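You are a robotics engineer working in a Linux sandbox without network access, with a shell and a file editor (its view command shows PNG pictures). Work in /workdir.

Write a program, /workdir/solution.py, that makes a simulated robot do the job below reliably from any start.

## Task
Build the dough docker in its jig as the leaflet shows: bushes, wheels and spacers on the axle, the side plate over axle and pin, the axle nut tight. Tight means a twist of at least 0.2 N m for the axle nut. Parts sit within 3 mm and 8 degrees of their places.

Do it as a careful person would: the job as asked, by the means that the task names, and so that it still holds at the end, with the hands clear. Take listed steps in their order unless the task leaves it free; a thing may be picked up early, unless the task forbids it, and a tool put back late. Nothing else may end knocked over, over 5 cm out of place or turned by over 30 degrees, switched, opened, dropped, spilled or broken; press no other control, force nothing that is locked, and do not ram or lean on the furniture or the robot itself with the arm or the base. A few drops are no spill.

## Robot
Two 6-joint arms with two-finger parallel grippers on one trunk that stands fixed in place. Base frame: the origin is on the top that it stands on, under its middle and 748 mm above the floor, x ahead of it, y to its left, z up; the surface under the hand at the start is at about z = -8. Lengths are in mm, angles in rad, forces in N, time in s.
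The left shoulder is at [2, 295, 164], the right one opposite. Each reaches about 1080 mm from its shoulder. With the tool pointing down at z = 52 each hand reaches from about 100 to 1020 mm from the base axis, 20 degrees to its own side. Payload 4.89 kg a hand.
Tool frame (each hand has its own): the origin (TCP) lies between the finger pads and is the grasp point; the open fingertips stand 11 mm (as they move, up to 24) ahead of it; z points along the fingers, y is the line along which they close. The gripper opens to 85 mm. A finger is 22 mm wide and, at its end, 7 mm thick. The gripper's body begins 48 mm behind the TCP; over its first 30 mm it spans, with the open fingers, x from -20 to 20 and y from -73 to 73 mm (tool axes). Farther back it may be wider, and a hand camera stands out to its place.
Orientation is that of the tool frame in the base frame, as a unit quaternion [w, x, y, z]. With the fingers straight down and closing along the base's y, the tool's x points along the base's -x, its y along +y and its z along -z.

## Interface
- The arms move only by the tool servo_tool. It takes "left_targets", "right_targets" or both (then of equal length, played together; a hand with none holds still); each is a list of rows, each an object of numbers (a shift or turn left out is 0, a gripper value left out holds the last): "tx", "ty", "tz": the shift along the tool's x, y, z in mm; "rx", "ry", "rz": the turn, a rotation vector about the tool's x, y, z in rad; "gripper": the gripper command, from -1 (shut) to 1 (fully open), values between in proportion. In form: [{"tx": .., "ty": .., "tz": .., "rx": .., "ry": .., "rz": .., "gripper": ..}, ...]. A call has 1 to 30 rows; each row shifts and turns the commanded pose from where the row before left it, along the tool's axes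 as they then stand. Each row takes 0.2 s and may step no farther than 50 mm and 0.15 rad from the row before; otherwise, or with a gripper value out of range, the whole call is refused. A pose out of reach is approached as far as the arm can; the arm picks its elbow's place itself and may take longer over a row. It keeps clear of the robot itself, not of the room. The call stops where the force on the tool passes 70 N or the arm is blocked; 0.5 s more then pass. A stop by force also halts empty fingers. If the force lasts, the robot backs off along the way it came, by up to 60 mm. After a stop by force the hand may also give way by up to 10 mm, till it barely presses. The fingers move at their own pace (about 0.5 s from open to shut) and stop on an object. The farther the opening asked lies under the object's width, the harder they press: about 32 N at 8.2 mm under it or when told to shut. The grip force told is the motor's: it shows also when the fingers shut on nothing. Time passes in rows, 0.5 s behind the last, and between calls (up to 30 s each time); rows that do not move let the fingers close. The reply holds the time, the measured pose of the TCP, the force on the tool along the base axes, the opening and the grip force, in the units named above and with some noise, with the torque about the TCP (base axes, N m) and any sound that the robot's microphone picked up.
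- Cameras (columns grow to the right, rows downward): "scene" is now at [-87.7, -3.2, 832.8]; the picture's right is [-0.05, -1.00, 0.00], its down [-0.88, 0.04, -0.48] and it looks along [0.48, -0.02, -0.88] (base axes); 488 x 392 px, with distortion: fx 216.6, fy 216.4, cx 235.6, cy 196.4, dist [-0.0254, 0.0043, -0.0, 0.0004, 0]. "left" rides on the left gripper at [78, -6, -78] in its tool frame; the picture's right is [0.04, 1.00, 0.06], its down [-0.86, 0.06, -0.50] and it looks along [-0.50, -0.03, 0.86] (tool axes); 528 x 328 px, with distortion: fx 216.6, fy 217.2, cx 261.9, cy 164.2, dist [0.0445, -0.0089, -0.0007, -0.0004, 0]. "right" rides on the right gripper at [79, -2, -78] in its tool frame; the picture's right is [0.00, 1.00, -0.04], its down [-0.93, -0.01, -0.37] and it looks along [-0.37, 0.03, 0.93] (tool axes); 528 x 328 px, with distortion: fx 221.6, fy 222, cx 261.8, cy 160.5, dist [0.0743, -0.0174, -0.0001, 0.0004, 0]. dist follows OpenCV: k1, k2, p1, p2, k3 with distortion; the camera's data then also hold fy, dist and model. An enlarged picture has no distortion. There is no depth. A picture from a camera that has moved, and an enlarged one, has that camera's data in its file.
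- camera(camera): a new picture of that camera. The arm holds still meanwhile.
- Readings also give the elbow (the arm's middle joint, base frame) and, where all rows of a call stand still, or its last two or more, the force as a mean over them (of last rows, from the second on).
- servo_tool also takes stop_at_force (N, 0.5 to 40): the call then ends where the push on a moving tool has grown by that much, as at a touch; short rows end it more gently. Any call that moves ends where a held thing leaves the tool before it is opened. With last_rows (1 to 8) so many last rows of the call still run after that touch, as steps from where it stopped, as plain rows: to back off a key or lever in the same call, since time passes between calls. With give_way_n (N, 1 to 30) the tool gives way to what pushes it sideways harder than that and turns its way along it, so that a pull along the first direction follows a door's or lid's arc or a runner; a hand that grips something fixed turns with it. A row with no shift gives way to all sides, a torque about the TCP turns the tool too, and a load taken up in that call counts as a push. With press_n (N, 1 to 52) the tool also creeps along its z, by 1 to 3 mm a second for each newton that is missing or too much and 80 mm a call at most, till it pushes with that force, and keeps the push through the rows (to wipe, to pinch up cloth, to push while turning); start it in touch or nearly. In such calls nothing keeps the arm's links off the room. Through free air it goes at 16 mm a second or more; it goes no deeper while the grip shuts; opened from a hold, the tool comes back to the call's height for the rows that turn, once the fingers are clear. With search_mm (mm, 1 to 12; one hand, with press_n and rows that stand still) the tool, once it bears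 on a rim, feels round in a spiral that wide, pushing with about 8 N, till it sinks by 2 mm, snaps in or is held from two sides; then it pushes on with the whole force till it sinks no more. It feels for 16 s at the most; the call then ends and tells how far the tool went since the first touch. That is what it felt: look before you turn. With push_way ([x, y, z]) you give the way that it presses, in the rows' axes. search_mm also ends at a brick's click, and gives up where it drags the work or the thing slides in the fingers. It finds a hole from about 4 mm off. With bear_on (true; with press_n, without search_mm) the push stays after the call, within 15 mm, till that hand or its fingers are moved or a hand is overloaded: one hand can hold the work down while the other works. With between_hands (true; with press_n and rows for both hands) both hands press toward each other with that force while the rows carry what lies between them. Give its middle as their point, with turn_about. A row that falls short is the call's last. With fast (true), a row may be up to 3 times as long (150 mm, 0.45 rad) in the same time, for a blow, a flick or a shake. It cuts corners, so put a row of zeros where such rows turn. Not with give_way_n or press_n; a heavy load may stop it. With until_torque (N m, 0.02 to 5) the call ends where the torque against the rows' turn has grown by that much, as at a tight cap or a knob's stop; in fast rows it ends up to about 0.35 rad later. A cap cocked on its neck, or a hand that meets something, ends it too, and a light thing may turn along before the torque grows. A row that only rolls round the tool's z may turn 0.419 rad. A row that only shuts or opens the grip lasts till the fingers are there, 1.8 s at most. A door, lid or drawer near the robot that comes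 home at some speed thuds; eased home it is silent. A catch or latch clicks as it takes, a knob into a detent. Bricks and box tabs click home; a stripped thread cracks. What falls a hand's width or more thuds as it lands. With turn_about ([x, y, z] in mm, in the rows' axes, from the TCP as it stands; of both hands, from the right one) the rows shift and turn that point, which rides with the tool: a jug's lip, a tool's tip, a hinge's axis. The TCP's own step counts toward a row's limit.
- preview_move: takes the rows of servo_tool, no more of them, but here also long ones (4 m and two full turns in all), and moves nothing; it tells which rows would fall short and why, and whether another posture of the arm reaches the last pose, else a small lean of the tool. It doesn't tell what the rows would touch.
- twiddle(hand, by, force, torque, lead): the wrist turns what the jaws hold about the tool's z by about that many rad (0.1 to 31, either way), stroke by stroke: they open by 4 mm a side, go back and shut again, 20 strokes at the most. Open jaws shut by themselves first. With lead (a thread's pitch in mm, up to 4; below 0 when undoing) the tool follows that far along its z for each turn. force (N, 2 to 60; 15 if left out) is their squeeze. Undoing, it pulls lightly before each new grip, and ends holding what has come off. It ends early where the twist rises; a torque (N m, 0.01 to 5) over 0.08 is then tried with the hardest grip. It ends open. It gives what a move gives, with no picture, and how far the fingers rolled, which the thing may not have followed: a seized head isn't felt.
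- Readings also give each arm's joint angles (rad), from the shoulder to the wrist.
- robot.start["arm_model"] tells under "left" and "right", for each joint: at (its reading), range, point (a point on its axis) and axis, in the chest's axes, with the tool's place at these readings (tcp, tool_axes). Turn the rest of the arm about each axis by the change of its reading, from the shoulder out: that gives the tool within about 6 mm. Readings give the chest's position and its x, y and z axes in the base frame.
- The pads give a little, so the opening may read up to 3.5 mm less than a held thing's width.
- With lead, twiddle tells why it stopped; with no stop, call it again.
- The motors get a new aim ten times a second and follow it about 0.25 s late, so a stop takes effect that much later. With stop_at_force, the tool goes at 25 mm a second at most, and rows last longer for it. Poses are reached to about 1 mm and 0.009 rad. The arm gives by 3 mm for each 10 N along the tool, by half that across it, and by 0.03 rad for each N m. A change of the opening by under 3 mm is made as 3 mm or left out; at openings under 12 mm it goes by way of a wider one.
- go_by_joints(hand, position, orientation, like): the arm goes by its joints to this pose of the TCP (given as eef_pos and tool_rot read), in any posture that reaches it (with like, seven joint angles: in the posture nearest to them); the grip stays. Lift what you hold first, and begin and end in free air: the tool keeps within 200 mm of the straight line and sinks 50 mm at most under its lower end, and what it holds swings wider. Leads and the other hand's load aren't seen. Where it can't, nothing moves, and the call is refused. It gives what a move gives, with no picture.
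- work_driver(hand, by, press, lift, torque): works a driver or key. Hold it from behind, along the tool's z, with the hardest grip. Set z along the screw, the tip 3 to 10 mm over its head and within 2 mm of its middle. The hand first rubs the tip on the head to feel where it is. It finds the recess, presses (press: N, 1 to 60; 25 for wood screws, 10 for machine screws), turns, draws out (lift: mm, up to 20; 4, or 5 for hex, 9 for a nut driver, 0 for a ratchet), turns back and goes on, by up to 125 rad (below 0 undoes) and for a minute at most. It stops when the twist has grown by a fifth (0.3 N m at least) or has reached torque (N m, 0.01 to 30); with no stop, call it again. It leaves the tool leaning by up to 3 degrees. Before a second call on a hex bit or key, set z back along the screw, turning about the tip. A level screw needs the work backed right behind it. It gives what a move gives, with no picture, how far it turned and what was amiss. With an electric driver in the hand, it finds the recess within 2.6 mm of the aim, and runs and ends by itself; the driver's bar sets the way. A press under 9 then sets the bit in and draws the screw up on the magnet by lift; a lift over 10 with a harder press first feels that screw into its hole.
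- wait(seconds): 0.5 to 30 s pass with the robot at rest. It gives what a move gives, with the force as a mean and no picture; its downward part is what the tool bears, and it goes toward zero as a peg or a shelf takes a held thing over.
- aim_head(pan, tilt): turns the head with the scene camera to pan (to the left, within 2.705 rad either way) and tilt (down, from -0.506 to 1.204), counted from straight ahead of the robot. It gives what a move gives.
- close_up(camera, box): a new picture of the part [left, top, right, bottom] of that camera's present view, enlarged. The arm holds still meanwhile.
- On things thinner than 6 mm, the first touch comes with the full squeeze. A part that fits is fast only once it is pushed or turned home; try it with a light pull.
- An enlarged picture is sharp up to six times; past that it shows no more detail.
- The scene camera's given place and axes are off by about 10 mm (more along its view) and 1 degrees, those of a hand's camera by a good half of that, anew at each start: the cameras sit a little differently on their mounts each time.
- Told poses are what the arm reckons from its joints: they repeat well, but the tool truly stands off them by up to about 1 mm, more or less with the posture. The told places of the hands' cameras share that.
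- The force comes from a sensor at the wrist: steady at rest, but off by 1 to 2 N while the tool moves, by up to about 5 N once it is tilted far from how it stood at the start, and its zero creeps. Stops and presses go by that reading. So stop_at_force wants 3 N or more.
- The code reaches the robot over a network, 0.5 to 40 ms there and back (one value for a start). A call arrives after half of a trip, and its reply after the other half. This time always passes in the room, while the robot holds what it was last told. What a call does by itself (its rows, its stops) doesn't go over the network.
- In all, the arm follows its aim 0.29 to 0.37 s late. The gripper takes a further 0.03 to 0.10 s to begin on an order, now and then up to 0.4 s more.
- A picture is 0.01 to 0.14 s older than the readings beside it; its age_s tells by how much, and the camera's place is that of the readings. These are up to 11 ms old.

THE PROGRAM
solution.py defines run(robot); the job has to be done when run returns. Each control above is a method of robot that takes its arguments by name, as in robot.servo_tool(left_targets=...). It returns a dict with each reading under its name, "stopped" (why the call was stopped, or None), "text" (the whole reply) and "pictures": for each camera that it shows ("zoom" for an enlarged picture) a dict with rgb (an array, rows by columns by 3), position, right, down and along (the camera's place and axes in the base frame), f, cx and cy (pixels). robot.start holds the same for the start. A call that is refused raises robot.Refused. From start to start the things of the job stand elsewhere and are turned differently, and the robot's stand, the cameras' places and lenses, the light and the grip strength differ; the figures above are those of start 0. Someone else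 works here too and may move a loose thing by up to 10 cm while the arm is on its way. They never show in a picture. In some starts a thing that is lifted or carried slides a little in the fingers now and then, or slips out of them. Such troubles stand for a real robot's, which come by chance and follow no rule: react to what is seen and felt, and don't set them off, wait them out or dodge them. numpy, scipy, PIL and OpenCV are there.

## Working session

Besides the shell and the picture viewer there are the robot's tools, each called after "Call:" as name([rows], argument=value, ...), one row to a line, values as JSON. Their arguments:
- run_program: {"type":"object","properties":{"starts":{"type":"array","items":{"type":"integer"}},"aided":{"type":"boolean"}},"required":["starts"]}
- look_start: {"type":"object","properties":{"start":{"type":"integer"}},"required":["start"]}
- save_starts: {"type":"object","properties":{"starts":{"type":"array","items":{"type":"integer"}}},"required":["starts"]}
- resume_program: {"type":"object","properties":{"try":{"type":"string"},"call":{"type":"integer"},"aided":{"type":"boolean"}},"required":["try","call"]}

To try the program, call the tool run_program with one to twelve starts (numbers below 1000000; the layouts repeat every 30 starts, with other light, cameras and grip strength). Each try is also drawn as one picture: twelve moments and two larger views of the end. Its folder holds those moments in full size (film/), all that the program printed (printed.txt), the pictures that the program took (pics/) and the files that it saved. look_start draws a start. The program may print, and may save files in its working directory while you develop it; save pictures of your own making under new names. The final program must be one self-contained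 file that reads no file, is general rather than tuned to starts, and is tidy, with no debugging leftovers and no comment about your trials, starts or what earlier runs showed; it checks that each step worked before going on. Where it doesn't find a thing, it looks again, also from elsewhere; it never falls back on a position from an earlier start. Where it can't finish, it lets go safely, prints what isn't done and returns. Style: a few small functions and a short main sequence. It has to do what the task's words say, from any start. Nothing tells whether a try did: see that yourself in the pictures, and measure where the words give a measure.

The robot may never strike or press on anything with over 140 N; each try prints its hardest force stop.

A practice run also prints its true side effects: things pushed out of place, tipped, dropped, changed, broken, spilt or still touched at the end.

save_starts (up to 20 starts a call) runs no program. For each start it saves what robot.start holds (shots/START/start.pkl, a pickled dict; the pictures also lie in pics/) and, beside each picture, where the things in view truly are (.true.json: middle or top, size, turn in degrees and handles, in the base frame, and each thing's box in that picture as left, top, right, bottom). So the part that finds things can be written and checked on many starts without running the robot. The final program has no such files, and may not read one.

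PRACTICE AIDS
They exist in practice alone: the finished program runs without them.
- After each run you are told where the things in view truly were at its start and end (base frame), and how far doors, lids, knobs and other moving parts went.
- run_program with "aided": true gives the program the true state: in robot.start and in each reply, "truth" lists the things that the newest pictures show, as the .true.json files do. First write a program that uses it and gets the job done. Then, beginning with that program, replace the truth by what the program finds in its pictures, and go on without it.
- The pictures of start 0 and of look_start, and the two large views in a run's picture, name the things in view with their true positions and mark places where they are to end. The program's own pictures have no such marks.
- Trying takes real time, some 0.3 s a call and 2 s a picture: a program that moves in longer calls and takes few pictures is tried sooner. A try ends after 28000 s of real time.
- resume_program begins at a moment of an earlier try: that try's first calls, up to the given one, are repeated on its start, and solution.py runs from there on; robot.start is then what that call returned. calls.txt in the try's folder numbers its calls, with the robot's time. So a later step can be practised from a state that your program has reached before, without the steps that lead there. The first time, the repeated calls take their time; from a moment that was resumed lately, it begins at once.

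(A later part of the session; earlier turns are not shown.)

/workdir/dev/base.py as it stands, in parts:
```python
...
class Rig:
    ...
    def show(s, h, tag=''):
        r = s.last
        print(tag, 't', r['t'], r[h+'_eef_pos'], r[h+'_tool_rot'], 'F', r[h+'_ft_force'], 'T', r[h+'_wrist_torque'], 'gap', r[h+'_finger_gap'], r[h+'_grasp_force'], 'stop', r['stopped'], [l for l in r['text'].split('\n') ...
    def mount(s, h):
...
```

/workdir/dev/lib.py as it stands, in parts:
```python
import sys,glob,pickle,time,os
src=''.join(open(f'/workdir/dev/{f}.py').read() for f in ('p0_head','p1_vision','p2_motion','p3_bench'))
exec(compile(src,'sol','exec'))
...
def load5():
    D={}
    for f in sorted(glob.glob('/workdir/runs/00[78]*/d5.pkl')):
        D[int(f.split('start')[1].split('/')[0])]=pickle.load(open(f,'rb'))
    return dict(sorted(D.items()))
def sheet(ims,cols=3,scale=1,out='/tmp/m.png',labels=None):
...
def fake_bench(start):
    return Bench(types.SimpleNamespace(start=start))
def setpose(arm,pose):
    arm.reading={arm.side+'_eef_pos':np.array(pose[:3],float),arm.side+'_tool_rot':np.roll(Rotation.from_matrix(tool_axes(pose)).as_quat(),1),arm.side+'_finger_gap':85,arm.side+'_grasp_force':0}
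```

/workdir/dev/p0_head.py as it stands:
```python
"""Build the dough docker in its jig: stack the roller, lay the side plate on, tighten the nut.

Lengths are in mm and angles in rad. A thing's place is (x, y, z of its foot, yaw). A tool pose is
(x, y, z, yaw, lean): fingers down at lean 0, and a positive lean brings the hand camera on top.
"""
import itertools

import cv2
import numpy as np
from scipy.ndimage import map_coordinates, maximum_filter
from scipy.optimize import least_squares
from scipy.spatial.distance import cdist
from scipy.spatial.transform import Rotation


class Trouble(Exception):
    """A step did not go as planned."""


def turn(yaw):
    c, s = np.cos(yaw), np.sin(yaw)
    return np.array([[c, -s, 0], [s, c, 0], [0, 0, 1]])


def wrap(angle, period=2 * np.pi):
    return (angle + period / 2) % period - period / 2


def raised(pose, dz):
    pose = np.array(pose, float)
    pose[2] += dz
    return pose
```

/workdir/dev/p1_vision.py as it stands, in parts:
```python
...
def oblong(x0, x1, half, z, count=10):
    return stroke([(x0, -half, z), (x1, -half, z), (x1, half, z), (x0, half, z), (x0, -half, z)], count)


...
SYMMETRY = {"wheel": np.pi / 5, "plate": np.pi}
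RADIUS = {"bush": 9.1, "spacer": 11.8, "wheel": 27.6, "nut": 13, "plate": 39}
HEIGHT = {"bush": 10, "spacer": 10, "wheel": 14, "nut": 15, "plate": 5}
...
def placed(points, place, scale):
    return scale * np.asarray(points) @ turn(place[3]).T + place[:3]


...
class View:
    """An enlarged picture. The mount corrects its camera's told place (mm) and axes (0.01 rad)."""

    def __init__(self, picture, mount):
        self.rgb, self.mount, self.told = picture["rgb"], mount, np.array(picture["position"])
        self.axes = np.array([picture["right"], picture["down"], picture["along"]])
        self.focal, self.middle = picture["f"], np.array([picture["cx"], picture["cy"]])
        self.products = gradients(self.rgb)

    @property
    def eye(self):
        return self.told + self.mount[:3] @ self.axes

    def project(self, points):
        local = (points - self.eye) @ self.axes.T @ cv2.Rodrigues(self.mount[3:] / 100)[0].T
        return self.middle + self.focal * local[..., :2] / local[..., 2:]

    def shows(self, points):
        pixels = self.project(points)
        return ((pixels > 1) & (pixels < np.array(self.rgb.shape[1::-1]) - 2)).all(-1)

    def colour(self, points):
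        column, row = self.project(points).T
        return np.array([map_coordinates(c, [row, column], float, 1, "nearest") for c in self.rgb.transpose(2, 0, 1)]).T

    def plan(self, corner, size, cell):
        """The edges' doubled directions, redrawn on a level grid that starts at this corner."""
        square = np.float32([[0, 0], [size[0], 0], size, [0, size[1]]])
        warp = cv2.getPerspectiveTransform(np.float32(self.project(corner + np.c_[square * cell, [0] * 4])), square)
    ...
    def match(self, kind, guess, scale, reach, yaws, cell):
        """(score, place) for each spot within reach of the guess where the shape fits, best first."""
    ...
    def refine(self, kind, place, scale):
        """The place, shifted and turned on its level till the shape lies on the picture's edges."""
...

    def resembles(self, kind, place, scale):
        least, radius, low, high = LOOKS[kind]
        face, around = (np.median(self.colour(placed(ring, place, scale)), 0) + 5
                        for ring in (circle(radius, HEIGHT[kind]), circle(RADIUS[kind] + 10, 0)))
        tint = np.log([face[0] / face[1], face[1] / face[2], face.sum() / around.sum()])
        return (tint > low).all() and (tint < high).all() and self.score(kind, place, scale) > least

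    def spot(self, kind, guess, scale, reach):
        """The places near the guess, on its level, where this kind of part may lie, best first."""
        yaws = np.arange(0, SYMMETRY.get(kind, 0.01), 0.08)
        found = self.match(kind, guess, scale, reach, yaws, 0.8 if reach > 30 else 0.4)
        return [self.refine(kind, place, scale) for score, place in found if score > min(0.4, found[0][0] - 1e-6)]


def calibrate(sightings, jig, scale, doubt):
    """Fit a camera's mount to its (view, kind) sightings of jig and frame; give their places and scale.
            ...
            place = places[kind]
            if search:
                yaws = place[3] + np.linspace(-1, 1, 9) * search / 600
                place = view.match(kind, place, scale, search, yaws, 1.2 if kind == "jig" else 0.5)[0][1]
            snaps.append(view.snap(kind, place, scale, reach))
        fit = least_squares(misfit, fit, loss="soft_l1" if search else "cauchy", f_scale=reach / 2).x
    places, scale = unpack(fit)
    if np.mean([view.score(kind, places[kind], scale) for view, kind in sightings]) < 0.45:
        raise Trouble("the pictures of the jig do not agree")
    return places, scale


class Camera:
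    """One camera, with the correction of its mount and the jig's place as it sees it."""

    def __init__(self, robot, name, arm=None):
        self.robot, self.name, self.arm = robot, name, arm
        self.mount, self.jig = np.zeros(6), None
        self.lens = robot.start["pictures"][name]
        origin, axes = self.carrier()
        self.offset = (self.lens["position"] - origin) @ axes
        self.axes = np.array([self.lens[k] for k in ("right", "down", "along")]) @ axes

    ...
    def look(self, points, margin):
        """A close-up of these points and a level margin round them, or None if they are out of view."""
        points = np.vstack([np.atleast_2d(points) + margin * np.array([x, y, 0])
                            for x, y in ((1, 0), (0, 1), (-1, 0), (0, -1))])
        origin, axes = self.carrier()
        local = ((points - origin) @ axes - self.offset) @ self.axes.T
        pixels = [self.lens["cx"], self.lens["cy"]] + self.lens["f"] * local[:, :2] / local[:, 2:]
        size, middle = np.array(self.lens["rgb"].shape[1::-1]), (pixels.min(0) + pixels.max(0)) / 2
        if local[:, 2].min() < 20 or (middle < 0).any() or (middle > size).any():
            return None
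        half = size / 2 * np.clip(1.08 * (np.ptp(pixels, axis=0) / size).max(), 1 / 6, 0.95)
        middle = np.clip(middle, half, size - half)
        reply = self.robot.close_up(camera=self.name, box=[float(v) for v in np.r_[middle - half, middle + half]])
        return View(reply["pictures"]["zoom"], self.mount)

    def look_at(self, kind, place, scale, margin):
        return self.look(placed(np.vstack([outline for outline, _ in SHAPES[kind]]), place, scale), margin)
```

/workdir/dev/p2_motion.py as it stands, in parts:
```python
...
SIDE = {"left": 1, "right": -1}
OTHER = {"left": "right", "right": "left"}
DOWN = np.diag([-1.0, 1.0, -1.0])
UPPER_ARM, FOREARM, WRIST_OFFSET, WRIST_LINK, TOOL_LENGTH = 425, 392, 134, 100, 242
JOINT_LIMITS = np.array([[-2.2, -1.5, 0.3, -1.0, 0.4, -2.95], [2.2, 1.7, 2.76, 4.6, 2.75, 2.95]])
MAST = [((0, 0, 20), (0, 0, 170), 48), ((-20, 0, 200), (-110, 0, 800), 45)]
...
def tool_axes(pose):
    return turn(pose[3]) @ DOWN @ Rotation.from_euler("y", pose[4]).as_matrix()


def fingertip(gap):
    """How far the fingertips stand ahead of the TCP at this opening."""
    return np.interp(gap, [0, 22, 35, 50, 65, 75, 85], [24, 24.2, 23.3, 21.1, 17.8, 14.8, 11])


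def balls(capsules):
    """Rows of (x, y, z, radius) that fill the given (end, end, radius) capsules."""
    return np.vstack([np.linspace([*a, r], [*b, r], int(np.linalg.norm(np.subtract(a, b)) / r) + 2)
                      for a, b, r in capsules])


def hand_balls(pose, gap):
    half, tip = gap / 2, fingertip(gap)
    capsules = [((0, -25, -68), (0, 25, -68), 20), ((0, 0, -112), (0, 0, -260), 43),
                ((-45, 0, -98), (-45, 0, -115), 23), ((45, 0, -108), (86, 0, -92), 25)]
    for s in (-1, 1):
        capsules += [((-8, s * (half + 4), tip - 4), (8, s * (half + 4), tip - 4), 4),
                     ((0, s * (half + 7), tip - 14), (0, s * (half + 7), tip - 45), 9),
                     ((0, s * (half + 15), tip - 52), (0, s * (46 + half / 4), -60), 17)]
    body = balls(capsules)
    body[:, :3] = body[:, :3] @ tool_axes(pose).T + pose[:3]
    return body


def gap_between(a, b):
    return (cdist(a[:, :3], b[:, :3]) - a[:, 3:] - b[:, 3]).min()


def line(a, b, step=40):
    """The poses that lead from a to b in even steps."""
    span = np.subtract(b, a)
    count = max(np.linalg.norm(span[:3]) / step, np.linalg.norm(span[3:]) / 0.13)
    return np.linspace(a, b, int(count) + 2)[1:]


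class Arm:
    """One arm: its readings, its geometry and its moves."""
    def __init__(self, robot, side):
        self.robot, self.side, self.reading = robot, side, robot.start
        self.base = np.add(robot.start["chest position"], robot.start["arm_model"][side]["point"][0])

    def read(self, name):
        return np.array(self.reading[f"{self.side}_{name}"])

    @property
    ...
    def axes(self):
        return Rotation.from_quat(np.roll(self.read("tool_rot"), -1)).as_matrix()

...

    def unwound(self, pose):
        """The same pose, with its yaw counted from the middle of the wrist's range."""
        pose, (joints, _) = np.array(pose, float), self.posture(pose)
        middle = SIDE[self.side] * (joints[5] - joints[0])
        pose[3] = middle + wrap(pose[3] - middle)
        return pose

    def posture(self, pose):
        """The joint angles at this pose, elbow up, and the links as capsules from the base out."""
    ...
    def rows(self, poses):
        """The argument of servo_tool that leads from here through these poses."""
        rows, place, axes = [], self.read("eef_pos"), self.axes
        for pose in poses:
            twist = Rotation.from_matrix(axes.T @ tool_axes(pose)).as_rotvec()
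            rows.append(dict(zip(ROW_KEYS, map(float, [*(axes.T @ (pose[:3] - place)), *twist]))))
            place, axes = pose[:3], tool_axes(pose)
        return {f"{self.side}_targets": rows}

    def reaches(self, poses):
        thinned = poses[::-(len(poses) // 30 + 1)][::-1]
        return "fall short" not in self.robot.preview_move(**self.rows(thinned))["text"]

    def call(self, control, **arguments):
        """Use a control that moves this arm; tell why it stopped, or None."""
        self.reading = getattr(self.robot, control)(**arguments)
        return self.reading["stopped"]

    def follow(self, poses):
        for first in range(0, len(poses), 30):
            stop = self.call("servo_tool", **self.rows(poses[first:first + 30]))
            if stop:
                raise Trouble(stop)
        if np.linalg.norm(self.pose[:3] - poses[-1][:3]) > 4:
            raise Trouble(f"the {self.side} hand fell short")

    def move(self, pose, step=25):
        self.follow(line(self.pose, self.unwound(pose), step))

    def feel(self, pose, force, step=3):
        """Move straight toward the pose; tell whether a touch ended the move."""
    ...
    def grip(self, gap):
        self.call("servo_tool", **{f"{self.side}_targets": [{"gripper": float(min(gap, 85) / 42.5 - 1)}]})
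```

View /tmp/m.png

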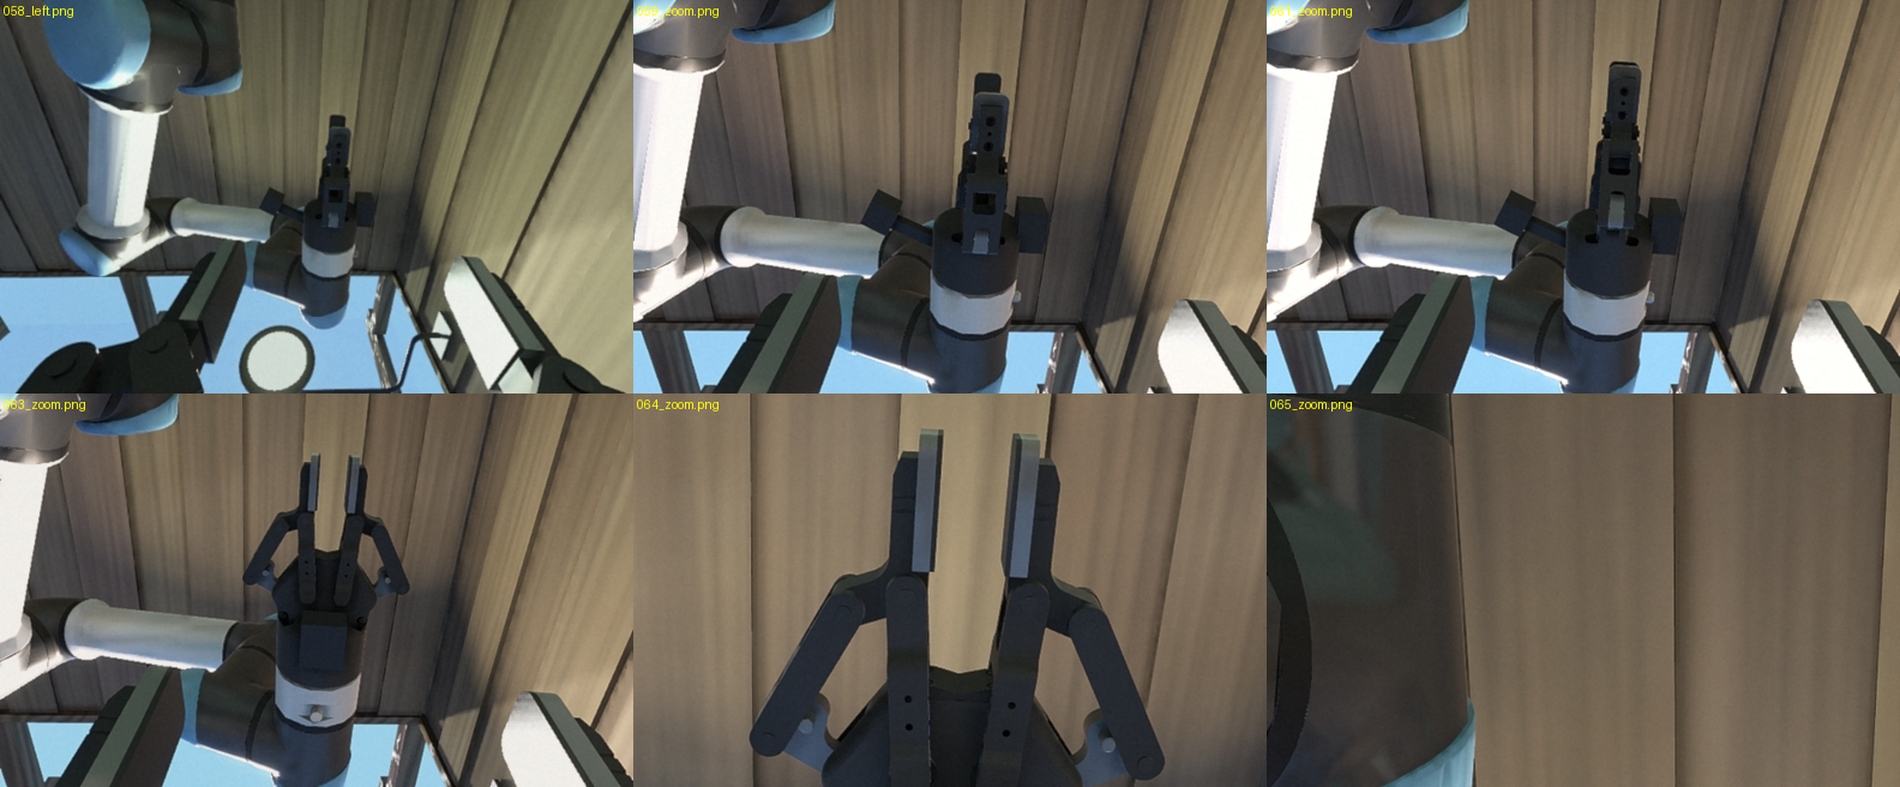

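```bash
cd /workdir && cat > dev/p3_bench.py <<'E'
# ---------------------------------------------------------------- the bench

# Boxes (x0, x1, half width, height) that enclose the jig with the docker, and the leaning leaflet.
BULK = {"jig": [(-35, 205, 50, 14.5), (-24, 200, 24, 24), (-28, 57, 28, 140), (-13, 65, 13, 168), (57, 202, 26, 108)],
        "leaflet": [(x - 101, 100, 214, 1.7 * (x + 16)) for x in range(0, 160, 16)]}
# Poses of the left hand (the right one mirrors them) from which, or past which, the table is searched.
LOOKOUTS = [(500, 400, 400, 0, 0), (440, 160, 420, 0, 0), (380, 330, 300, -1.5, 0.3), (400, 480, 300, 0.5, 0.4)]
HOVER = 72


class Bench:
    """The robot at its table: what is known to stand where, and the ways between."""

    def __init__(self, robot):
        self.arms = {side: Arm(robot, side) for side in SIDE}
        self.scene = Camera(robot, "scene")
        self.scale, self.table, self.fixtures = 0.97, -5.0, {}
        self.parts, self.wood, self.tried = [], np.empty((0, 3)), []
        self.random = np.random.default_rng(0)

    def other(self, arm):
        return next(other for other in self.arms.values() if other is not arm)

    def room(self, body):
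        """How far each of these balls keeps from the jig and the leaflet."""
        room = np.full(len(body), np.inf)
        for name, (place, scale) in self.fixtures.items():
            x, y, z = ((body[:, :3] - place[:3]) @ turn(place[3])).T[:, :, None]
            x0, x1, half, height = scale * np.array(BULK[name]).T
            outside = np.maximum([np.maximum(x0 - x, x - x1), abs(y) - half, z - height], 0)
            room = np.minimum(room, np.linalg.norm(outside, axis=0).min(1) - body[:, 3])
        return room

    def in_the_open(self, points, eye, margin):
        """Which points the eye sees past the jig and the leaflet."""
        rays = np.linspace(points, points + 0.6 * (eye - points), 60).reshape(-1, 3)
        return self.room(np.c_[rays, np.full(len(rays), margin)]).reshape(60, -1).min(0) > 0

    def forget(self, place):
        self.parts = [(kind, known) for kind, known in self.parts if np.linalg.norm((known - place)[:2]) > 13]

    def note(self, kind, place):
        self.forget(place)
        self.parts.append((kind, place))

    def scan(self, camera, x, y, reach=140):
        """Note the parts and the loose wood that the camera sees round this spot of the table."""
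        middle = np.array([x, y, self.table, 0])
        view = camera.look(middle[:3], reach + 20)
        if view is None:
            return
        for kind in RADIUS:
            for place in view.spot(kind, middle, self.scale, reach)[::-1]:
                if view.resembles(kind, place, self.scale) and self.in_the_open(raised(place, 20)[:3], view.eye, 0):
                    self.note(kind, place)
        steps = np.arange(-reach, reach, 6)
        grid = middle[:3] + [(dx, dy, 14) for dx in steps for dy in steps]
        red, green, blue = view.colour(grid).T + 5
        warm = (red > 1.5 * blue) & (red > 1.1 * green) & view.shows(grid) & self.in_the_open(grid, view.eye, 8)
        warm &= cdist(grid[:, :2], [(0, 0)] + [place[:2] for _, place in self.parts]).min(1) > 22
        warm = binary_opening(warm.reshape(len(steps), -1), np.ones((2, 2))).ravel()
        self.wood = np.vstack([self.wood, grid[warm]])

    def clutter(self, but=None):
        """Balls that fill the loose things, but for the part at the given place."""
        things = [np.c_[self.wood + [0, 0, dz], np.full(len(self.wood), 4)] for dz in (-8, 12, 32)]
        for kind, place in self.parts:
            if place is not but:
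                half, radius = (28, 14) if kind == "plate" else (0, RADIUS[kind] * self.scale)
                things.append(balls([(*placed([(-half, 0, 5), (half, 0, 5)], place, self.scale), radius)]))
        return np.vstack(things + [balls(MAST)])

    def clearance(self, arm, pose, gap, beside):
        """How far the arm keeps from the fixtures, itself and the balls beside it; below 0 if out of reach."""
        joints, links = arm.posture(pose)
        if (joints < JOINT_LIMITS[0]).any() or (joints > JOINT_LIMITS[1]).any():
            return -100
        hand, wrist = hand_balls(pose, gap, RADIUS.get(arm.holds, 0)), balls(links[5:])
        whole = np.vstack([hand, wrist, balls(links[2:5])])
        return min(self.room(whole).min(), gap_between(whole, beside) - 10,
                   gap_between(np.vstack([hand, wrist]), balls(links[:3])), gap_between(hand, balls(links[4:5])) + 15)

    def ease(self, arm, pose, gap, clutter):
        """The least room that the hand has on its way down to the pose, with the other one parked."""
        return min(gap_between(hand_balls(pose, gap), clutter),
                   *(self.clearance(arm, raised(pose, dz), gap, self.other(arm).parked) for dz in (0, HOVER)))

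    def routes(self, start, goal):
        """Ways from start to goal as lists of corners, the plainest first."""
        yield [start, goal]
        low, high = sorted([start, goal], key=lambda pose: pose[2])
        for rise, share in itertools.product((0, 60, 130, 200), (0.7, 0.4, 0)):
            foot = low + share * (high - low) * [1, 1, 0, 1, 1]
            corners = [low, foot, raised(foot, high[2] + rise - low[2]), raised(high, rise), high]
            yield corners if low is start else corners[::-1]
        bound = np.r_[np.maximum(np.maximum(abs(start[:2]), abs(goal[:2])), 480), 500, 9, 1]
        for spread in np.linspace(0.2, 1, 1500):
            detour = spread * self.random.normal([40, 0, 120, 0, 0], [110, 110, 80, 0.6, 0.3], (2, 5))
            yield [start, *np.clip([start, goal] + detour, -bound, bound), goal]

    def go(self, arm, goal):
        """Bring the hand to the pose by a way that is clear and stays above the loose things."""
        start, goal = arm.pose, arm.unwound(goal)
        if (abs(goal - start) < [1.5, 1.5, 1.5, 0.02, 0.02]).all():
            return
        beside = self.other(arm).body(self.other(arm).pose)
        needed = min(25, *(self.clearance(arm, pose, arm.gap, beside) - 3 for pose in (start, goal)))
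        lowest = min(start[2], goal[2]) - 1
        ways = (np.vstack([line(a, b) for a, b in zip(corners, corners[1:])]) for corners in self.routes(start, goal))
        clear = (way for way in ways
                 if all(pose[2] > lowest and self.clearance(arm, pose, arm.gap, beside) > needed for pose in way))
        for way in itertools.islice(clear, 25):
            if arm.reaches(way):
                return arm.follow(way)
        raise Trouble(f"the {arm.side} hand finds no clear way")

    def park(self, lookout=LOOKOUTS[0]):
        for arm in sorted(self.arms.values(), key=lambda arm: -SIDE[arm.side] * arm.pose[1]):
            self.go(arm, arm.mirrored(lookout))

    def reach(self, arm, goal):
        """Park the other hand, and bring this one to the pose."""
        self.go(self.other(arm), self.other(arm).mirrored(LOOKOUTS[0]))
        self.go(arm, goal)


E
cat > dev/p4_job.py <<'E'
# ---------------------------------------------------------------- finding things

def find_jig(bench):
    view = bench.scene.look([350, 0, 0], 350)
    score, place = view.match("jig", np.array([260, 0, bench.table, 0]), bench.scale, 240,
                              np.arange(-0.8, 0.81, 0.025), 2)[0]
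    if score < 0.4:
        raise Trouble("the jig is not to be seen")
    bench.fixtures["jig"] = place, bench.scale


def find_leaflet(bench):
    view, found = bench.scene.look([[550, 0, 0], [700, 0, 250]], 380), []
    for scale, y in itertools.product(np.arange(0.86, 1.15, 0.02), range(-200, 201, 100)):
        place = np.array([620, y, bench.table, 0])
        for reach, sway, cell in ((150, 0.5, 10), (40, 0.1, 7), (25, 0.05, 4)):
            score, place = view.match("leaflet", place, scale, reach, place[3] + np.linspace(-sway, sway, 13), cell)[0]
        found.append((score, place, scale))
    score, place, scale = max(found, key=lambda entry: entry[0])
    if score < 0.55:
        raise Trouble("the leaflet is not to be seen")
    bench.fixtures["leaflet"] = place, scale


def over_frame(bench, yaw, lean, offset):
    """The pose, turned against the jig, that has the frame's top at this offset in the tool's axes."""
    jig = bench.fixtures["jig"][0]
    pose = np.array([0, 0, 0, jig[3] + yaw, lean])
    pose[:3] = placed([26, 0, 155], jig, bench.scale) - tool_axes(pose) @ offset
    return pose


def measure_jig(bench, arm):
    """Look at the jig from all round: that gives its place and size, and the hand camera's mount."""
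    sightings = []
    for yaw, lean, offset in ((0, 0, (60, 0, 110)), (1.3, 0, (0, 0, 60)), (1.3, 0.5, (0, 0, 60)),
                              (-1.3, -0.4, (0, 0, 60)), (-1.3, 0, (0, 0, 60)), (0, 0, (-26, 0, 50))):
        bench.reach(arm, over_frame(bench, yaw * SIDE[arm.side] + bench.random.normal(0, 0.03), lean, offset))
        if not sightings:
            jig = bench.fixtures["jig"][0]
            found = arm.camera.look_at("jig", jig, bench.scale, 50).match("jig", jig, bench.scale, 60, jig[3:], 1.5)
            bench.fixtures["jig"] = found[0][1], bench.scale
        sightings += [(arm.camera.look_at(kind, *bench.fixtures["jig"], 22), kind) for kind in ("jig", "frame")]
    places, bench.scale = calibrate(sightings, *bench.fixtures["jig"], 1)
    bench.fixtures["jig"], bench.table = (places["jig"], bench.scale), places["jig"][2]
    arm.frame, arm.scale = sightings[-1][0].refine("frame", places["frame"], bench.scale), bench.scale


def adjust_scene_camera(bench):
    calibrate([(bench.scene.look_at("jig", *bench.fixtures["jig"], 50), "jig")], *bench.fixtures["jig"], 0)


def from_lookouts(bench, look, *arguments):
    """Have a look, and have it again with the arms elsewhere while it fails."""
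    for lookout in LOOKOUTS:
        try:
            bench.park(lookout)
            return look(bench, *arguments)
        except Trouble as trouble:
            reason = trouble
    raise reason


def survey(bench, kind):
    """Search the whole table anew; the hand cameras join in while no part of this kind shows."""
    bench.wood = np.empty((0, 3))
    for camera in [bench.scene] + [arm.camera for arm in bench.arms.values()]:
        for x, y in itertools.product((30, 270, 510), (-480, -240, 0, 240, 480)):
            bench.scan(camera, x, y)
        if kind in dict(bench.parts):
            return
    raise Trouble(f"no {kind} is to be seen")


def get_bearings(bench):
    for look in (find_leaflet, find_jig):
        from_lookouts(bench, look)
    for arm in bench.arms.values():
        from_lookouts(bench, measure_jig, arm)
    for look in (adjust_scene_camera, find_leaflet):
        from_lookouts(bench, look)


def sight(arm, kind, guess, reach, levels=(0,)):
    """The place of the part that the hand camera shows near the guess, on one of the levels; or None."""
    view = arm.camera.look_at(kind, guess, arm.scale, reach + 6)
    found = [place for dz in levels for place in view.spot(kind, raised(guess, dz), arm.scale, reach)
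             if view.resembles(kind, place, arm.scale, 0.12)] if view else []
    return max(found, key=lambda place: view.score(kind, place, arm.scale) - 0.004 * place[2], default=None)


# ---------------------------------------------------------------- taking and setting down

WIDTH = {"bush": 18.2, "spacer": 23.7, "wheel": 53, "nut": 25.7, "plate": 26.2}
BOARD = 14.4


def grasps(kind, place, scale):
    """Each (pose, width, fit) in which the part can be taken; fit tells whether it can be mounted so."""
    for step, lean in itertools.product(range(0, 20, {"wheel": 2, "plate": 5}.get(kind, 1)), (0, 0.3, -0.3, 0.6)):
        lengthwise = kind == "plate" and step % 2
        width, yaw = scale * (78 if lengthwise else WIDTH[kind]), place[3] + step * np.pi / 10
        pose = np.array([*place[:2], place[2] + (4 if kind == "nut" else 1.2) + 11 * np.sin(abs(lean)), yaw, lean])
        pose[:3] -= tool_axes(pose)[:, 2] * fingertip(width) + turn(yaw)[:, 0] * 8 * lean
        yield pose, width, not (lean or lengthwise)


def choose(bench, kind):
    """The (arm, place, pose, width, opening, fit) of the grasp with the most room and the least bother."""
    options = []
    for place, arm in itertools.product([place for name, place in bench.parts if name == kind], bench.arms.values()):
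        clutter = bench.clutter(place)
        for (pose, width, fit), play in itertools.product(grasps(kind, place, bench.scale), (14, 7)):
            opening = min(width + play, 85)
            room = bench.ease(arm, pose, opening, clutter)
            bother = (1.5 * (not fit) + abs(pose[4]) + 0.1 * abs(arm.unwound(pose)[3]) - SIDE[arm.side] * pose[1] / 1000
                      + sum(1 + np.cos(pose[3] - old[3]) for hand, old in bench.tried
                            if hand is arm and np.linalg.norm(pose[:2] - old[:2]) < 40))
            merit = min(room, 3) + min(room, 20) / 20 + play / 10 - bother
            options.append((merit, arm, place, pose, width, opening, fit))
    return max(options, key=lambda option: option[0])[1:]


def take(bench, kind):
    """Pick up a part of this kind; give the hand if it holds it fit to be mounted."""
    if kind not in dict(bench.parts):
        from_lookouts(bench, survey, kind)
    arm, known, pose, width, opening, fit = choose(bench, kind)
    bench.tried.append((arm, pose))
    bench.reach(arm, raised(pose, HOVER))
    arm.grip(opening)
    bench.forget(known)
    place = sight(arm, kind, np.r_[known[:2], arm.frame[2], known[3]], 20, (0, BOARD * arm.scale))
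    if place is None:
        bench.tried.pop()
        bench.scan(arm.camera, *known[:2])
        raise Trouble(f"the {kind} is no longer where it was")
    bench.note(kind, place)
    shift = np.r_[(place - known)[:3], wrap(place[3] - known[3], SYMMETRY.get(kind, 1e-6)), 0]
    if np.linalg.norm(shift * [1, 1, 1, 40, 0]) > 6:
        bench.tried.pop()
        raise Trouble(f"the {kind} has shifted")
    pose = pose + shift
    arm.move(raised(pose, HOVER - 10))
    if arm.feel(pose, 6):
        arm.move(raised(arm.pose, 3))
    if arm.pose[2] > pose[2] + 6:
        arm.move(raised(pose, HOVER))
        bench.scan(arm.camera, *known[:2], 80)
        raise Trouble(f"something is in the way at the {kind}")
    arm.grip(0)
    if abs(arm.gap - width) > 3:
        arm.grip(opening)
        arm.move(raised(pose, HOVER))
        raise Trouble(f"the fingers missed the {kind}")
    arm.holds, arm.hold = kind, np.r_[(place[:3] - arm.pose[:3]) @ turn(pose[3]), place[3] - pose[3]]
    bench.forget(place)
    arm.move(raised(pose, HOVER))
    return arm if fit else None


def set_down(bench, arm):
    """Lay what the hand holds on a free spot of the table, where it is easy to take again."""
    kind, clutter, lean, options = arm.holds, bench.clutter(), bench.tried[-1][1][4], []
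    for x, y, yaw in itertools.product(range(200, 500, 25), range(-300, 301, 25), (arm.pose[3], 0)):
        ball = np.array([[x, y, bench.table, RADIUS[kind]]])
        free = min(bench.room(ball)[0] - 30, gap_between(ball, clutter), 40)
        if free > 5:
            poses = [np.array([x, y, arm.frame[2] - arm.hold[2], yaw, tilt]) for tilt in (lean, 0)]
            room = min(15, *(bench.ease(arm, pose, arm.gap + 12, clutter) for pose in poses))
            options.append((free + 3 * room - np.linalg.norm((poses[0] - arm.pose)[:2]) / 20, poses[0]))
    pose = max(options, key=lambda option: option[0])[1]
    bench.reach(arm, raised(pose, HOVER))
    if not arm.feel(raised(pose, 6), 5):
        arm.feel(raised(pose, -8), 4, 1)
    bench.note(kind, arm.load)
    arm.let_go()
    arm.move(raised(pose, HOVER))


# ---------------------------------------------------------------- building

STEPS = ["bush"] + ["wheel", "spacer"] * 4 + ["wheel", "bush", "plate", "nut"]
FIRST_SEAT, SHOULDER, AXLE_TIP = 21.3, 151.8, 167.5
PALM, PITCH, TORQUE = 42, 1.0, 0.35


def seat(arm, step):
    """Where this step's part belongs, as this hand sees the frame. The wheels' pins are staggered."""
    kind = STEPS[step]
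    stacked = FIRST_SEAT + sum(HEIGHT[lower] for lower in STEPS[:step])
    foot = {"plate": (26, 0, SHOULDER), "nut": (0, 0, SHOULDER + HEIGHT["plate"])}.get(kind, (0, 0, stacked))
    return np.r_[placed(foot, arm.frame, arm.scale), arm.frame[3] + np.pi / 10 * (step in (3, 7))]


def seated(bench, arm, step):
    """Whether this step's part shows in its place, from one side or another."""
    for yaw in (0, 0.7, -0.7):
        try:
            bench.reach(arm, over_frame(bench, yaw, -0.25, (-30, 0, 65)))
        except Trouble:
            continue
        place = sight(arm, STEPS[step], seat(arm, step), 8)
        if place is not None and np.linalg.norm((place - seat(arm, step))[:2]) < 3:
            return True
    return False


def lower(bench, arm, step):
    """Line the held part up with the axle and feel it down, till it is well on."""
    kind, goal, tip = STEPS[step], seat(arm, step), arm.frame[2] + arm.scale * AXLE_TIP
    above = np.r_[goal[:2], tip - arm.hold[2], goal[3], 0]
    bench.reach(arm, raised(above, 25))
    place = sight(arm, kind, arm.load, 12)
    if place is None:
        raise Trouble(f"the {kind} sits askew in the fingers")
    twist = wrap(goal[3] - place[3], np.pi) * (kind == "plate")
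    above[:2] = (goal[:3] + turn(twist) @ (arm.pose[:3] - place[:3]))[:2]
    above[3] = arm.pose[3] + twist
    enough = above[2] - {"nut": 1.5, "plate": 11}.get(kind, 20)
    bottom = raised(above, max(goal[2] - 2 - tip, arm.hold[2] - PALM))
    arm.move(raised(above, 8))
    for _ in range(3):
        arm.feel(np.r_[above[:2], bottom[2:]], 6, 1 if kind == "nut" else 2)
        if arm.pose[2] < enough:
            return
        arm.search()
        above = arm.pose
    arm.move(np.r_[arm.pose[:2], tip - arm.hold[2] + 25, arm.pose[3:]])
    raise Trouble(f"the {kind} does not go on")


def tighten(arm, step):
    for _ in range(6):
        stop = arm.call("twiddle", hand=arm.side, by=20, lead=PITCH, torque=TORQUE)
        if stop and "torque asked" in stop:
            return
    raise Trouble("the nut does not get tight")


def mount(bench, arm, step):
    lower(bench, arm, step)
    if STEPS[step] == "nut":
        arm.holds = None
        tighten(arm, step)
    arm.let_go()
    arm.move(np.r_[arm.pose[:2], arm.frame[2] + arm.scale * AXLE_TIP + 50, arm.pose[3:]])


def build(bench, step):
    """Do one step of the leaflet, anew as long as its part doesn't show in its place."""
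    bench.tried = []
    for _ in range(12):
        arm = None
        try:
            arm = take(bench, STEPS[step])
            if arm:
                mount(bench, arm, step)
        except Trouble as trouble:
            print(f"step {step + 1}: {trouble}")
        for hand in bench.arms.values():
            if hand.holds:
                set_down(bench, hand)
        if arm and seated(bench, arm, step):
            return
    raise Trouble(f"the {STEPS[step]} could not be fitted")


def run(robot):
    bench, done = Bench(robot), 0
    try:
        get_bearings(bench)
        for step in range(len(STEPS)):
            build(bench, step)
            done += 1
    except (Trouble, robot.Refused) as trouble:
        print(f"Stopped: {trouble}. Not fitted: {', '.join(STEPS[done:])}.")
    bench.park()
E
python3 - <<'E'
s=open('/workdir/dev/p0_head.py').read()
s=s.replace('import map_coordinates, maximum_filter','import binary_opening, map_coordinates, maximum_filter')
open('/workdir/dev/p0_head.py','w').write(s)
s=open('/workdir/dev/p1_vision.py').read()
s=s.replace('def resembles(self, kind, place, scale):','def resembles(self, kind, place, scale, slack=0):').replace('self.score(kind, place, scale) > least','self.score(kind, place, scale) > least - slack')
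s=s.replace('''"""One camera, with the correction of its mount and the jig's place as it sees it."""''','''"""One camera, with the correction of its mount."""''')
s=s.replace('''        self.mount, self.jig = np.zeros(6), None
        self.lens = robot.start["pictures"][name]
''','''        self.mount, self.lens = np.zeros(6), robot.start["pictures"][name]
''')
s=s.replace('''        local = ((points - origin) @ axes - self.offset) @ self.axes.T
''','''        local = ((points - origin) @ axes - self.offset) @ self.axes.T - self.mount[:3]
        local = local @ cv2.Rodrigues(self.mount[3:] / 100)[0].T
''')
open('/workdir/dev/p1_vision.py','w').write(s)
s=open('/workdir/dev/p2_motion.py').read()
s=s.replace('OTHER = {"left": "right", "right": "left"}\n','')
s=s.replace('''def hand_balls(pose, gap):
    half, tip = gap / 2, fingertip(gap)
''','''def hand_balls(pose, gap, load=0):
    """Balls that fill the hand with its camera and a load of this radius."""
    half, tip = gap / 2, fingertip(gap)
''')
s=s.replace('''    for s in (-1, 1):
        capsules +=''','''    if load:
        capsules.append(((5 - load, 0, tip - 4), (load - 5, 0, tip - 4), 5))
    for s in (-1, 1):
        capsules +=''')
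s=s.replace('''robot.start["arm_model"][side]["point"][0])
''','''robot.start["arm_model"][side]["point"][0])
        self.camera, self.parked = Camera(robot, side, self), self.body(self.mirrored(LOOKOUTS[0]))
        self.frame = self.scale = None  # the docker frame's place and size, as this hand has measured them
        self.holds = self.hold = None  # the kind of part in the fingers, and its place against the hand
''')
s=s.replace('''    def unwound(self, pose):''','''    @property
    def load(self):
        return np.r_[placed(self.hold[:3], self.pose, 1), self.pose[3] + self.hold[3]]

    def mirrored(self, pose):
        return np.multiply(pose, [1.0, SIDE[self.side], 1, SIDE[self.side], 1])

    def body(self, pose):
        """Balls that fill what the other arm has to keep off, with this one at the pose."""
        return np.vstack([balls(self.posture(pose)[1] + MAST), hand_balls(pose, 85)])

    def unwound(self, pose):''')
s=s.replace('''        self.reading = getattr(self.robot, control)(**arguments)
''','''        self.reading = getattr(self.robot, control)(**arguments)
        if self.holds and (self.gap < 12 or "left the tool" in (self.reading["stopped"] or "")):
            kind, self.holds = self.holds, None
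            raise Trouble(f"the {kind} slipped out of the fingers")
''')
s=s.rstrip('\n')+'''

    def let_go(self):
        self.holds = None
        self.grip(self.gap + 12)

    def search(self):
        """Bear down lightly and feel round till the load sinks."""
        self.call("servo_tool", **{f"{self.side}_targets": [{"tz": 0}] * 2}, press_n=8, search_mm=5)


'''
open('/workdir/dev/p2_motion.py','w').write(s)
E
cat > dev/p9_debug.py <<'E'


# ======== debugging (not in the final)
import pickle,time
np.set_printoptions(precision=1,suppress=True,linewidth=170)
LOG=open('log.txt','w'); SIGHTS=[]; PICS=[]
def log(*a): print(*a,file=LOG,flush=True)
def fmt(x):
    if isinstance(x,np.ndarray): return '['+' '.join(('%.1f' if i<3 else '%.2f')%v for i,v in enumerate(x))+']' if x.ndim==1 else str(x.shape)
    if isinstance(x,(tuple,list)): return '('+','.join(fmt(v) for v in x if not isinstance(v,Bench))+')'
    if isinstance(x,Arm): return x.side
    if isinstance(x,Camera): return x.name
    if isinstance(x,float): return '%.1f'%x
    return str(x)
def traced(f):
    def g(*a,**k):
        log('>',f.__name__,fmt(a)); t=time.process_time()
        try: r=f(*a,**k)
        except Exception as e: log('! ',f.__name__,repr(e)); raise
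        log('<',f.__name__,fmt(r),'cpu %.1f'%(time.process_time()-t)); return r
    g.__name__=f.__name__
    return g
for _n in 'find_jig find_leaflet measure_jig adjust_scene_camera choose take set_down seated lower tighten build'.split(): globals()[_n]=traced(globals()[_n])
_survey=survey
def survey(b,kind):
    try: _survey(b,kind)
    finally: log('SURVEY',kind,len(b.parts),fmt(b.parts),'wood',len(b.wood))
_sight=sight
def sight(arm,kind,guess,*a,**k):
    n=len(PICS); r=_sight(arm,kind,guess,*a,**k)
    if len(PICS)>n:
        v=View(PICS[-1],arm.camera.mount)
        SIGHTS.append(dict(n=n,call=PICS[-1]['call'],side=arm.side,kind=kind,guess=guess,found=r,mount=arm.camera.mount.copy(),scale=arm.scale,pose=arm.pose,holds=arm.holds,args=a))
        log('  SIGHT',PICS[-1]['call'],kind,fmt(guess),'->',None if r is None else (fmt(r[:4]-guess[:4]),'score %.2f'%v.score(kind,r,arm.scale)))
    return r
_init=Bench.__init__; BENCH=[]
def _i(s,r): _init(s,r); BENCH.append(s)
Bench.__init__=_i
class Spy:
    def __init__(s,r): s.r=r; s.start=r.start; s.Refused=r.Refused; s.n=0
    def __getattr__(s,k):
        def f(**a):
            r=getattr(s.r,k)(**a); s.n+=1
            if k=='close_up': PICS.append(dict(r['pictures']['zoom'],call=s.n,cam=a['camera'],truth=r.get('truth')))
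            elif k=='preview_move':
                if 'fall short' in r['text']: log('   preview',r['text'][:200].replace('\n',' '))
            elif k!='camera':
                h=a.get('hand') or ('left' if 'left_targets' in a else 'right')
                extra=[l for l in r['text'].split('\n') if l and not l.startswith(('left_','right_','t:','chest','head','stopped','left joints','right joints'))]
                log('   %d %s %s t%.0f'%(s.n,k[:5],h[0],r['t']),len(a.get(h+'_targets',[])),{x:y for x,y in a.items() if 'targets' not in x} or '',r[h+'_eef_pos'],'F',r[h+'_ft_force'],'gap',r[h+'_finger_gap'],r[h+'_grasp_force'],(r['stopped'] or '').replace('; the commanded pose now lies on the row\'s line, as far along as the tool got',''),extra or '')
            return r
        return f
_run=run
def run(robot):
    t=time.time(); spy=Spy(robot)
    try:
        _run(spy)
        if 'EXTRA' in globals(): EXTRA(BENCH[0])
    finally:
        b=BENCH[0]
        log('FIX',{k:(fmt(p),round(s,3)) for k,(p,s) in b.fixtures.items()},[(fmt(a.frame),a.scale,fmt(a.camera.mount)) for a in b.arms.values()])
        pickle.dump(dict(pics=PICS,sights=SIGHTS,fix=b.fixtures,scene=b.scene.mount,arms={s:(a.frame,a.scale,a.camera.mount) for s,a in b.arms.items()}),open('dbg.pkl','wb'))
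        print('real %.0f s, %d calls, %d pics'%(time.time()-t,spy.n,len(PICS)))
E
cat > dev/x_leaf.py <<'E'
def EXTRA(b):
    pl,sc=b.fixtures['leaflet']; arm=b.arms['right']
    pose=np.r_[placed([-200,-110,190],pl,sc),pl[3],-0.3]
    b.reach(arm,pose)
    for y,z in ((-150,45),(-50,50),(-50,125),(-50,195),(-150,195),(150,125),(50,125)):
        arm.camera.look(placed([-97+z/1.7,y,z],pl,sc),30)
E
cat > dev/mk.sh <<'E'
#!/bin/bash
cd /workdir/dev; cat p0_head.py p1_vision.py p2_motion.py p3_bench.py p4_job.py "$@" > ../solution.py; python3 -m py_compile ../solution.py && wc -l ../solution.py
E
chmod +x dev/mk.sh; dev/mk.sh p9_debug.py x_leaf.py; sed -i "s/'p3_bench'))/'p3_bench','p4_job'))/" dev/lib.py
cat > /tmp/a.py <<'E'
exec(open('/workdir/dev/lib.py').read())
D=load5()
NAME={'end bush':'bush','pin wheel':'wheel','spacer ring':'spacer','side plate':'plate','axle nut':'nut'}
for s,d in D.items():
    if not d['fix']: continue
    b=fake_bench(d['start']); b.fixtures=d['fix']; b.scale=d['fix']['jig'][1]; b.table=d['fix']['jig'][0][2]
    T={(NAME[t['name']],*t['centre'][:2]):t for tt in d['truth'] if tt for t in tt if t['name'] in NAME}
    b.parts=[(k[0],np.array([k[1],k[2],b.table,np.radians(t['yaw'])])) for k,t in T.items()]
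    t0=time.time(); out=[]
    for kind in STEPS:
        arm,known,pose,width,op,fit=choose(b,kind)
        room=b.ease(arm,pose,op,b.clutter(known))
        if not fit or room<6 or op-width<10 or SIDE[arm.side]*known[1]<-60: out.append('%s %s (%d,%d) yaw%.1f lean%.1f play%d room%.0f'%(kind,arm.side[0],*known[:2],arm.unwound(pose)[3],pose[4],op-width,room))
        b.forget(known)
    print(s,'%.0fs'%(time.time()-t0),out,flush=True)
    if s>3: break
E
python3 /tmp/a.py
```

```text
952 ../solution.py
1 9s ['wheel r (243,337) yaw1.3 lean0.0 play14 room15', 'wheel r (249,-151) yaw0.7 lean0.0 play14 room3', 'spacer r (201,-41) yaw-1.2 lean0.0 play14 room3', 'wheel l (95,165) yaw0.1 lean0.3 play14 room58', 'plate l (281,-391) yaw0.6 lean0.0 play14 room13', 'nut l (233,-293) yaw-2.4 lean0.0 play14 room11']
2 9s ['spacer r (185,-250) yaw0.2 lean0.3 play14 room28', 'spacer r (16,-178) yaw-0.1 lean-0.3 play14 room48', 'wheel r (326,-170) yaw1.2 lean-0.3 play14 room19', 'bush l (259,-286) yaw0.9 lean0.0 play14 room29', 'plate l (221,4) yaw-1.2 lean-0.3 play10 room27']
3 10s ['wheel r (263,258) yaw-0.9 lean0.0 play14 room30', 'spacer r (281,-128) yaw1.5 lean-0.3 play13 room2']
4 9s ['bush r (275,-114) yaw2.3 lean0.0 play14 room2', 'spacer l (328,33) yaw-1.7 lean-0.3 play14 room6', 'bush r (126,-300) yaw1.0 lean0.6 play14 room24']
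```

```bash
cd /workdir && cat > /tmp/b.py <<'E'
exec(open('/workdir/dev/lib.py').read())
D=load5(); CAL=pickle.load(open('/workdir/dev/cal5.pkl','rb'))
B=eval(sys.argv[1]); ims=[]
for s,h in ((9,'left'),(4,'right')):
  m,pl,scale=CAL[s,h]
  for i,(tag,p) in enumerate([x for x in D[s]['pics'] if x[0]==('jig',h)]):
    if i in (2,3,5):
        v=View(p,m); im=cv2.resize(v.rgb,None,fx=1.3,fy=1.3,interpolation=cv2.INTER_CUBIC)
        for (x0,x1,hf,z),col in zip(B,[(0,255,0),(255,0,255),(0,0,255),(255,255,0),(255,0,0)]):
            top=oblong(x0,x1,hf,z,1); u=(v.project(placed(top,pl['jig'],scale))+.5)*1.3-.5; w=(v.project(placed(top*[1,1,0]+[0,0,14.4],pl['jig'],scale))+.5)*1.3-.5
            cv2.polylines(im,[np.int32(u*16)],False,col,1,cv2.LINE_AA,4)
            for a,b in zip(u,w): cv2.line(im,tuple(np.int32(a*16)),tuple(np.int32(b*16)),col,1,cv2.LINE_AA,4)
        ims.append(im)
sheet(ims,3,0.95)
E
python3 /tmp/b.py "[(40,64,24,50),(57,192,15,102),(138,160,26,102),(190,202,26,108)]"
```

```text
(no output)
```

View /tmp/m.png

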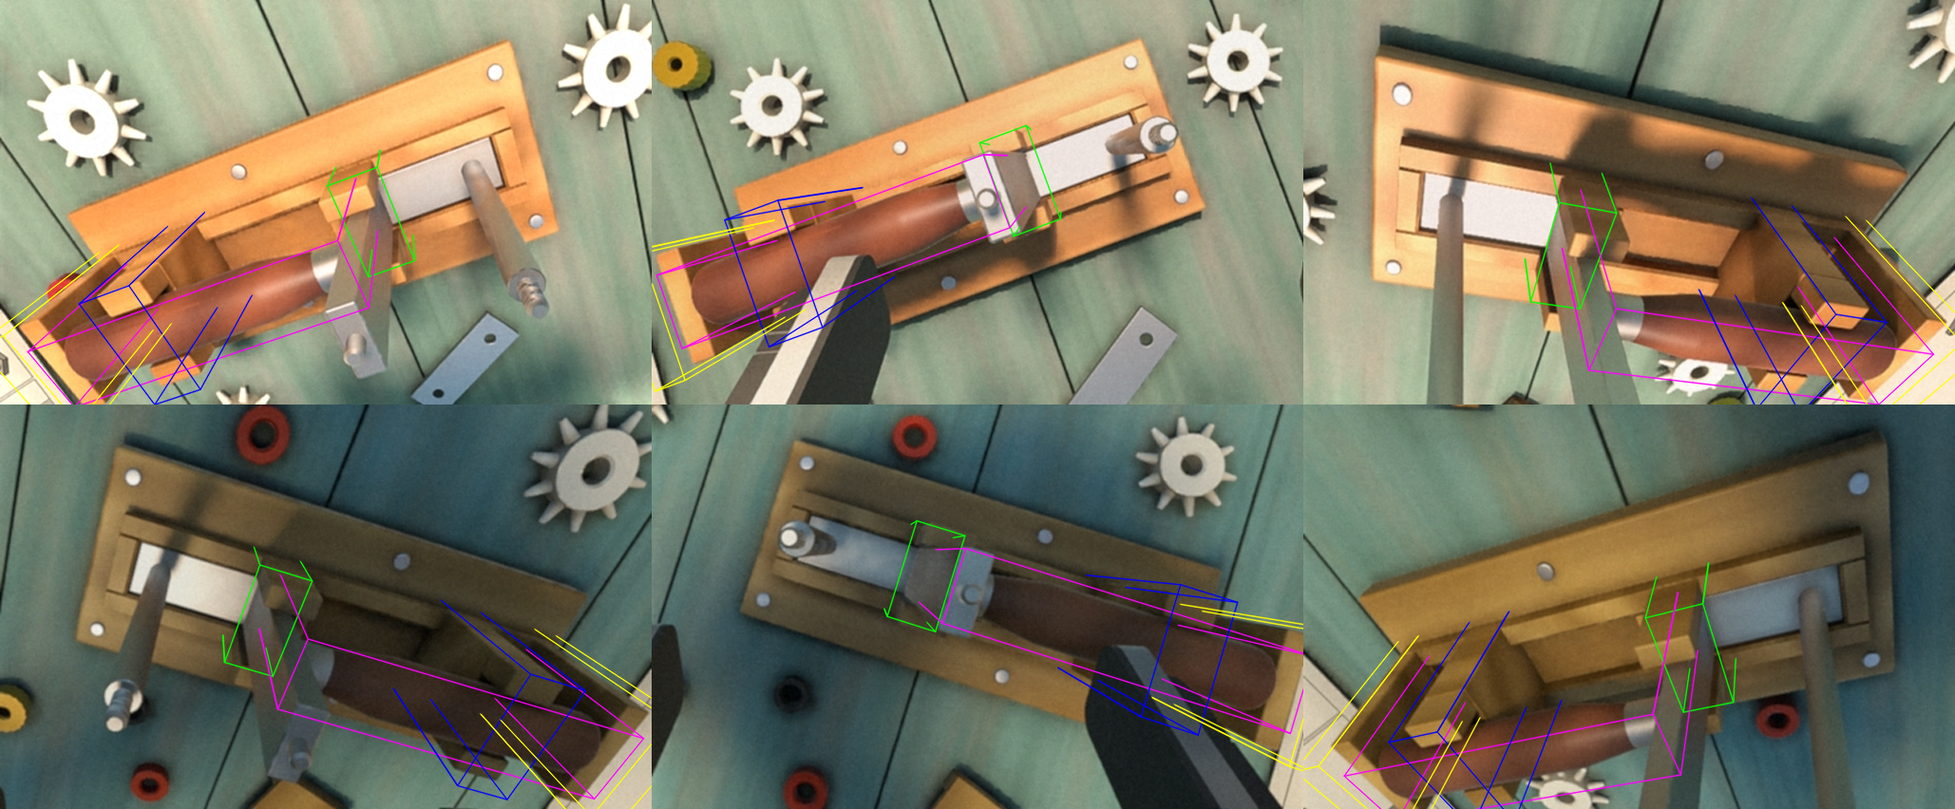

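```bash
cd /workdir && python3 - <<'E'
s=open('/workdir/dev/p3_bench.py').read()
s=s.replace('''[(-35, 205, 50, 14.5), (-24, 200, 24, 24), (-28, 57, 28, 140), (-13, 65, 13, 168), (57, 202, 26, 108)],''','''[(-35, 205, 50, 14.5), (-24, 200, 24, 24), (41, 63, 24, 74), (136, 200, 24, 100), (57, 192, 15, 103),
                (-28, 28, 14, 138), (-22, 22, 22, 138), (-14, 14, 28, 138), (-13, 65, 13, 170)],''')
open('/workdir/dev/p3_bench.py','w').write(s)
E
dev/mk.sh p9_debug.py x_leaf.py
```

```text
953 ../solution.py
```

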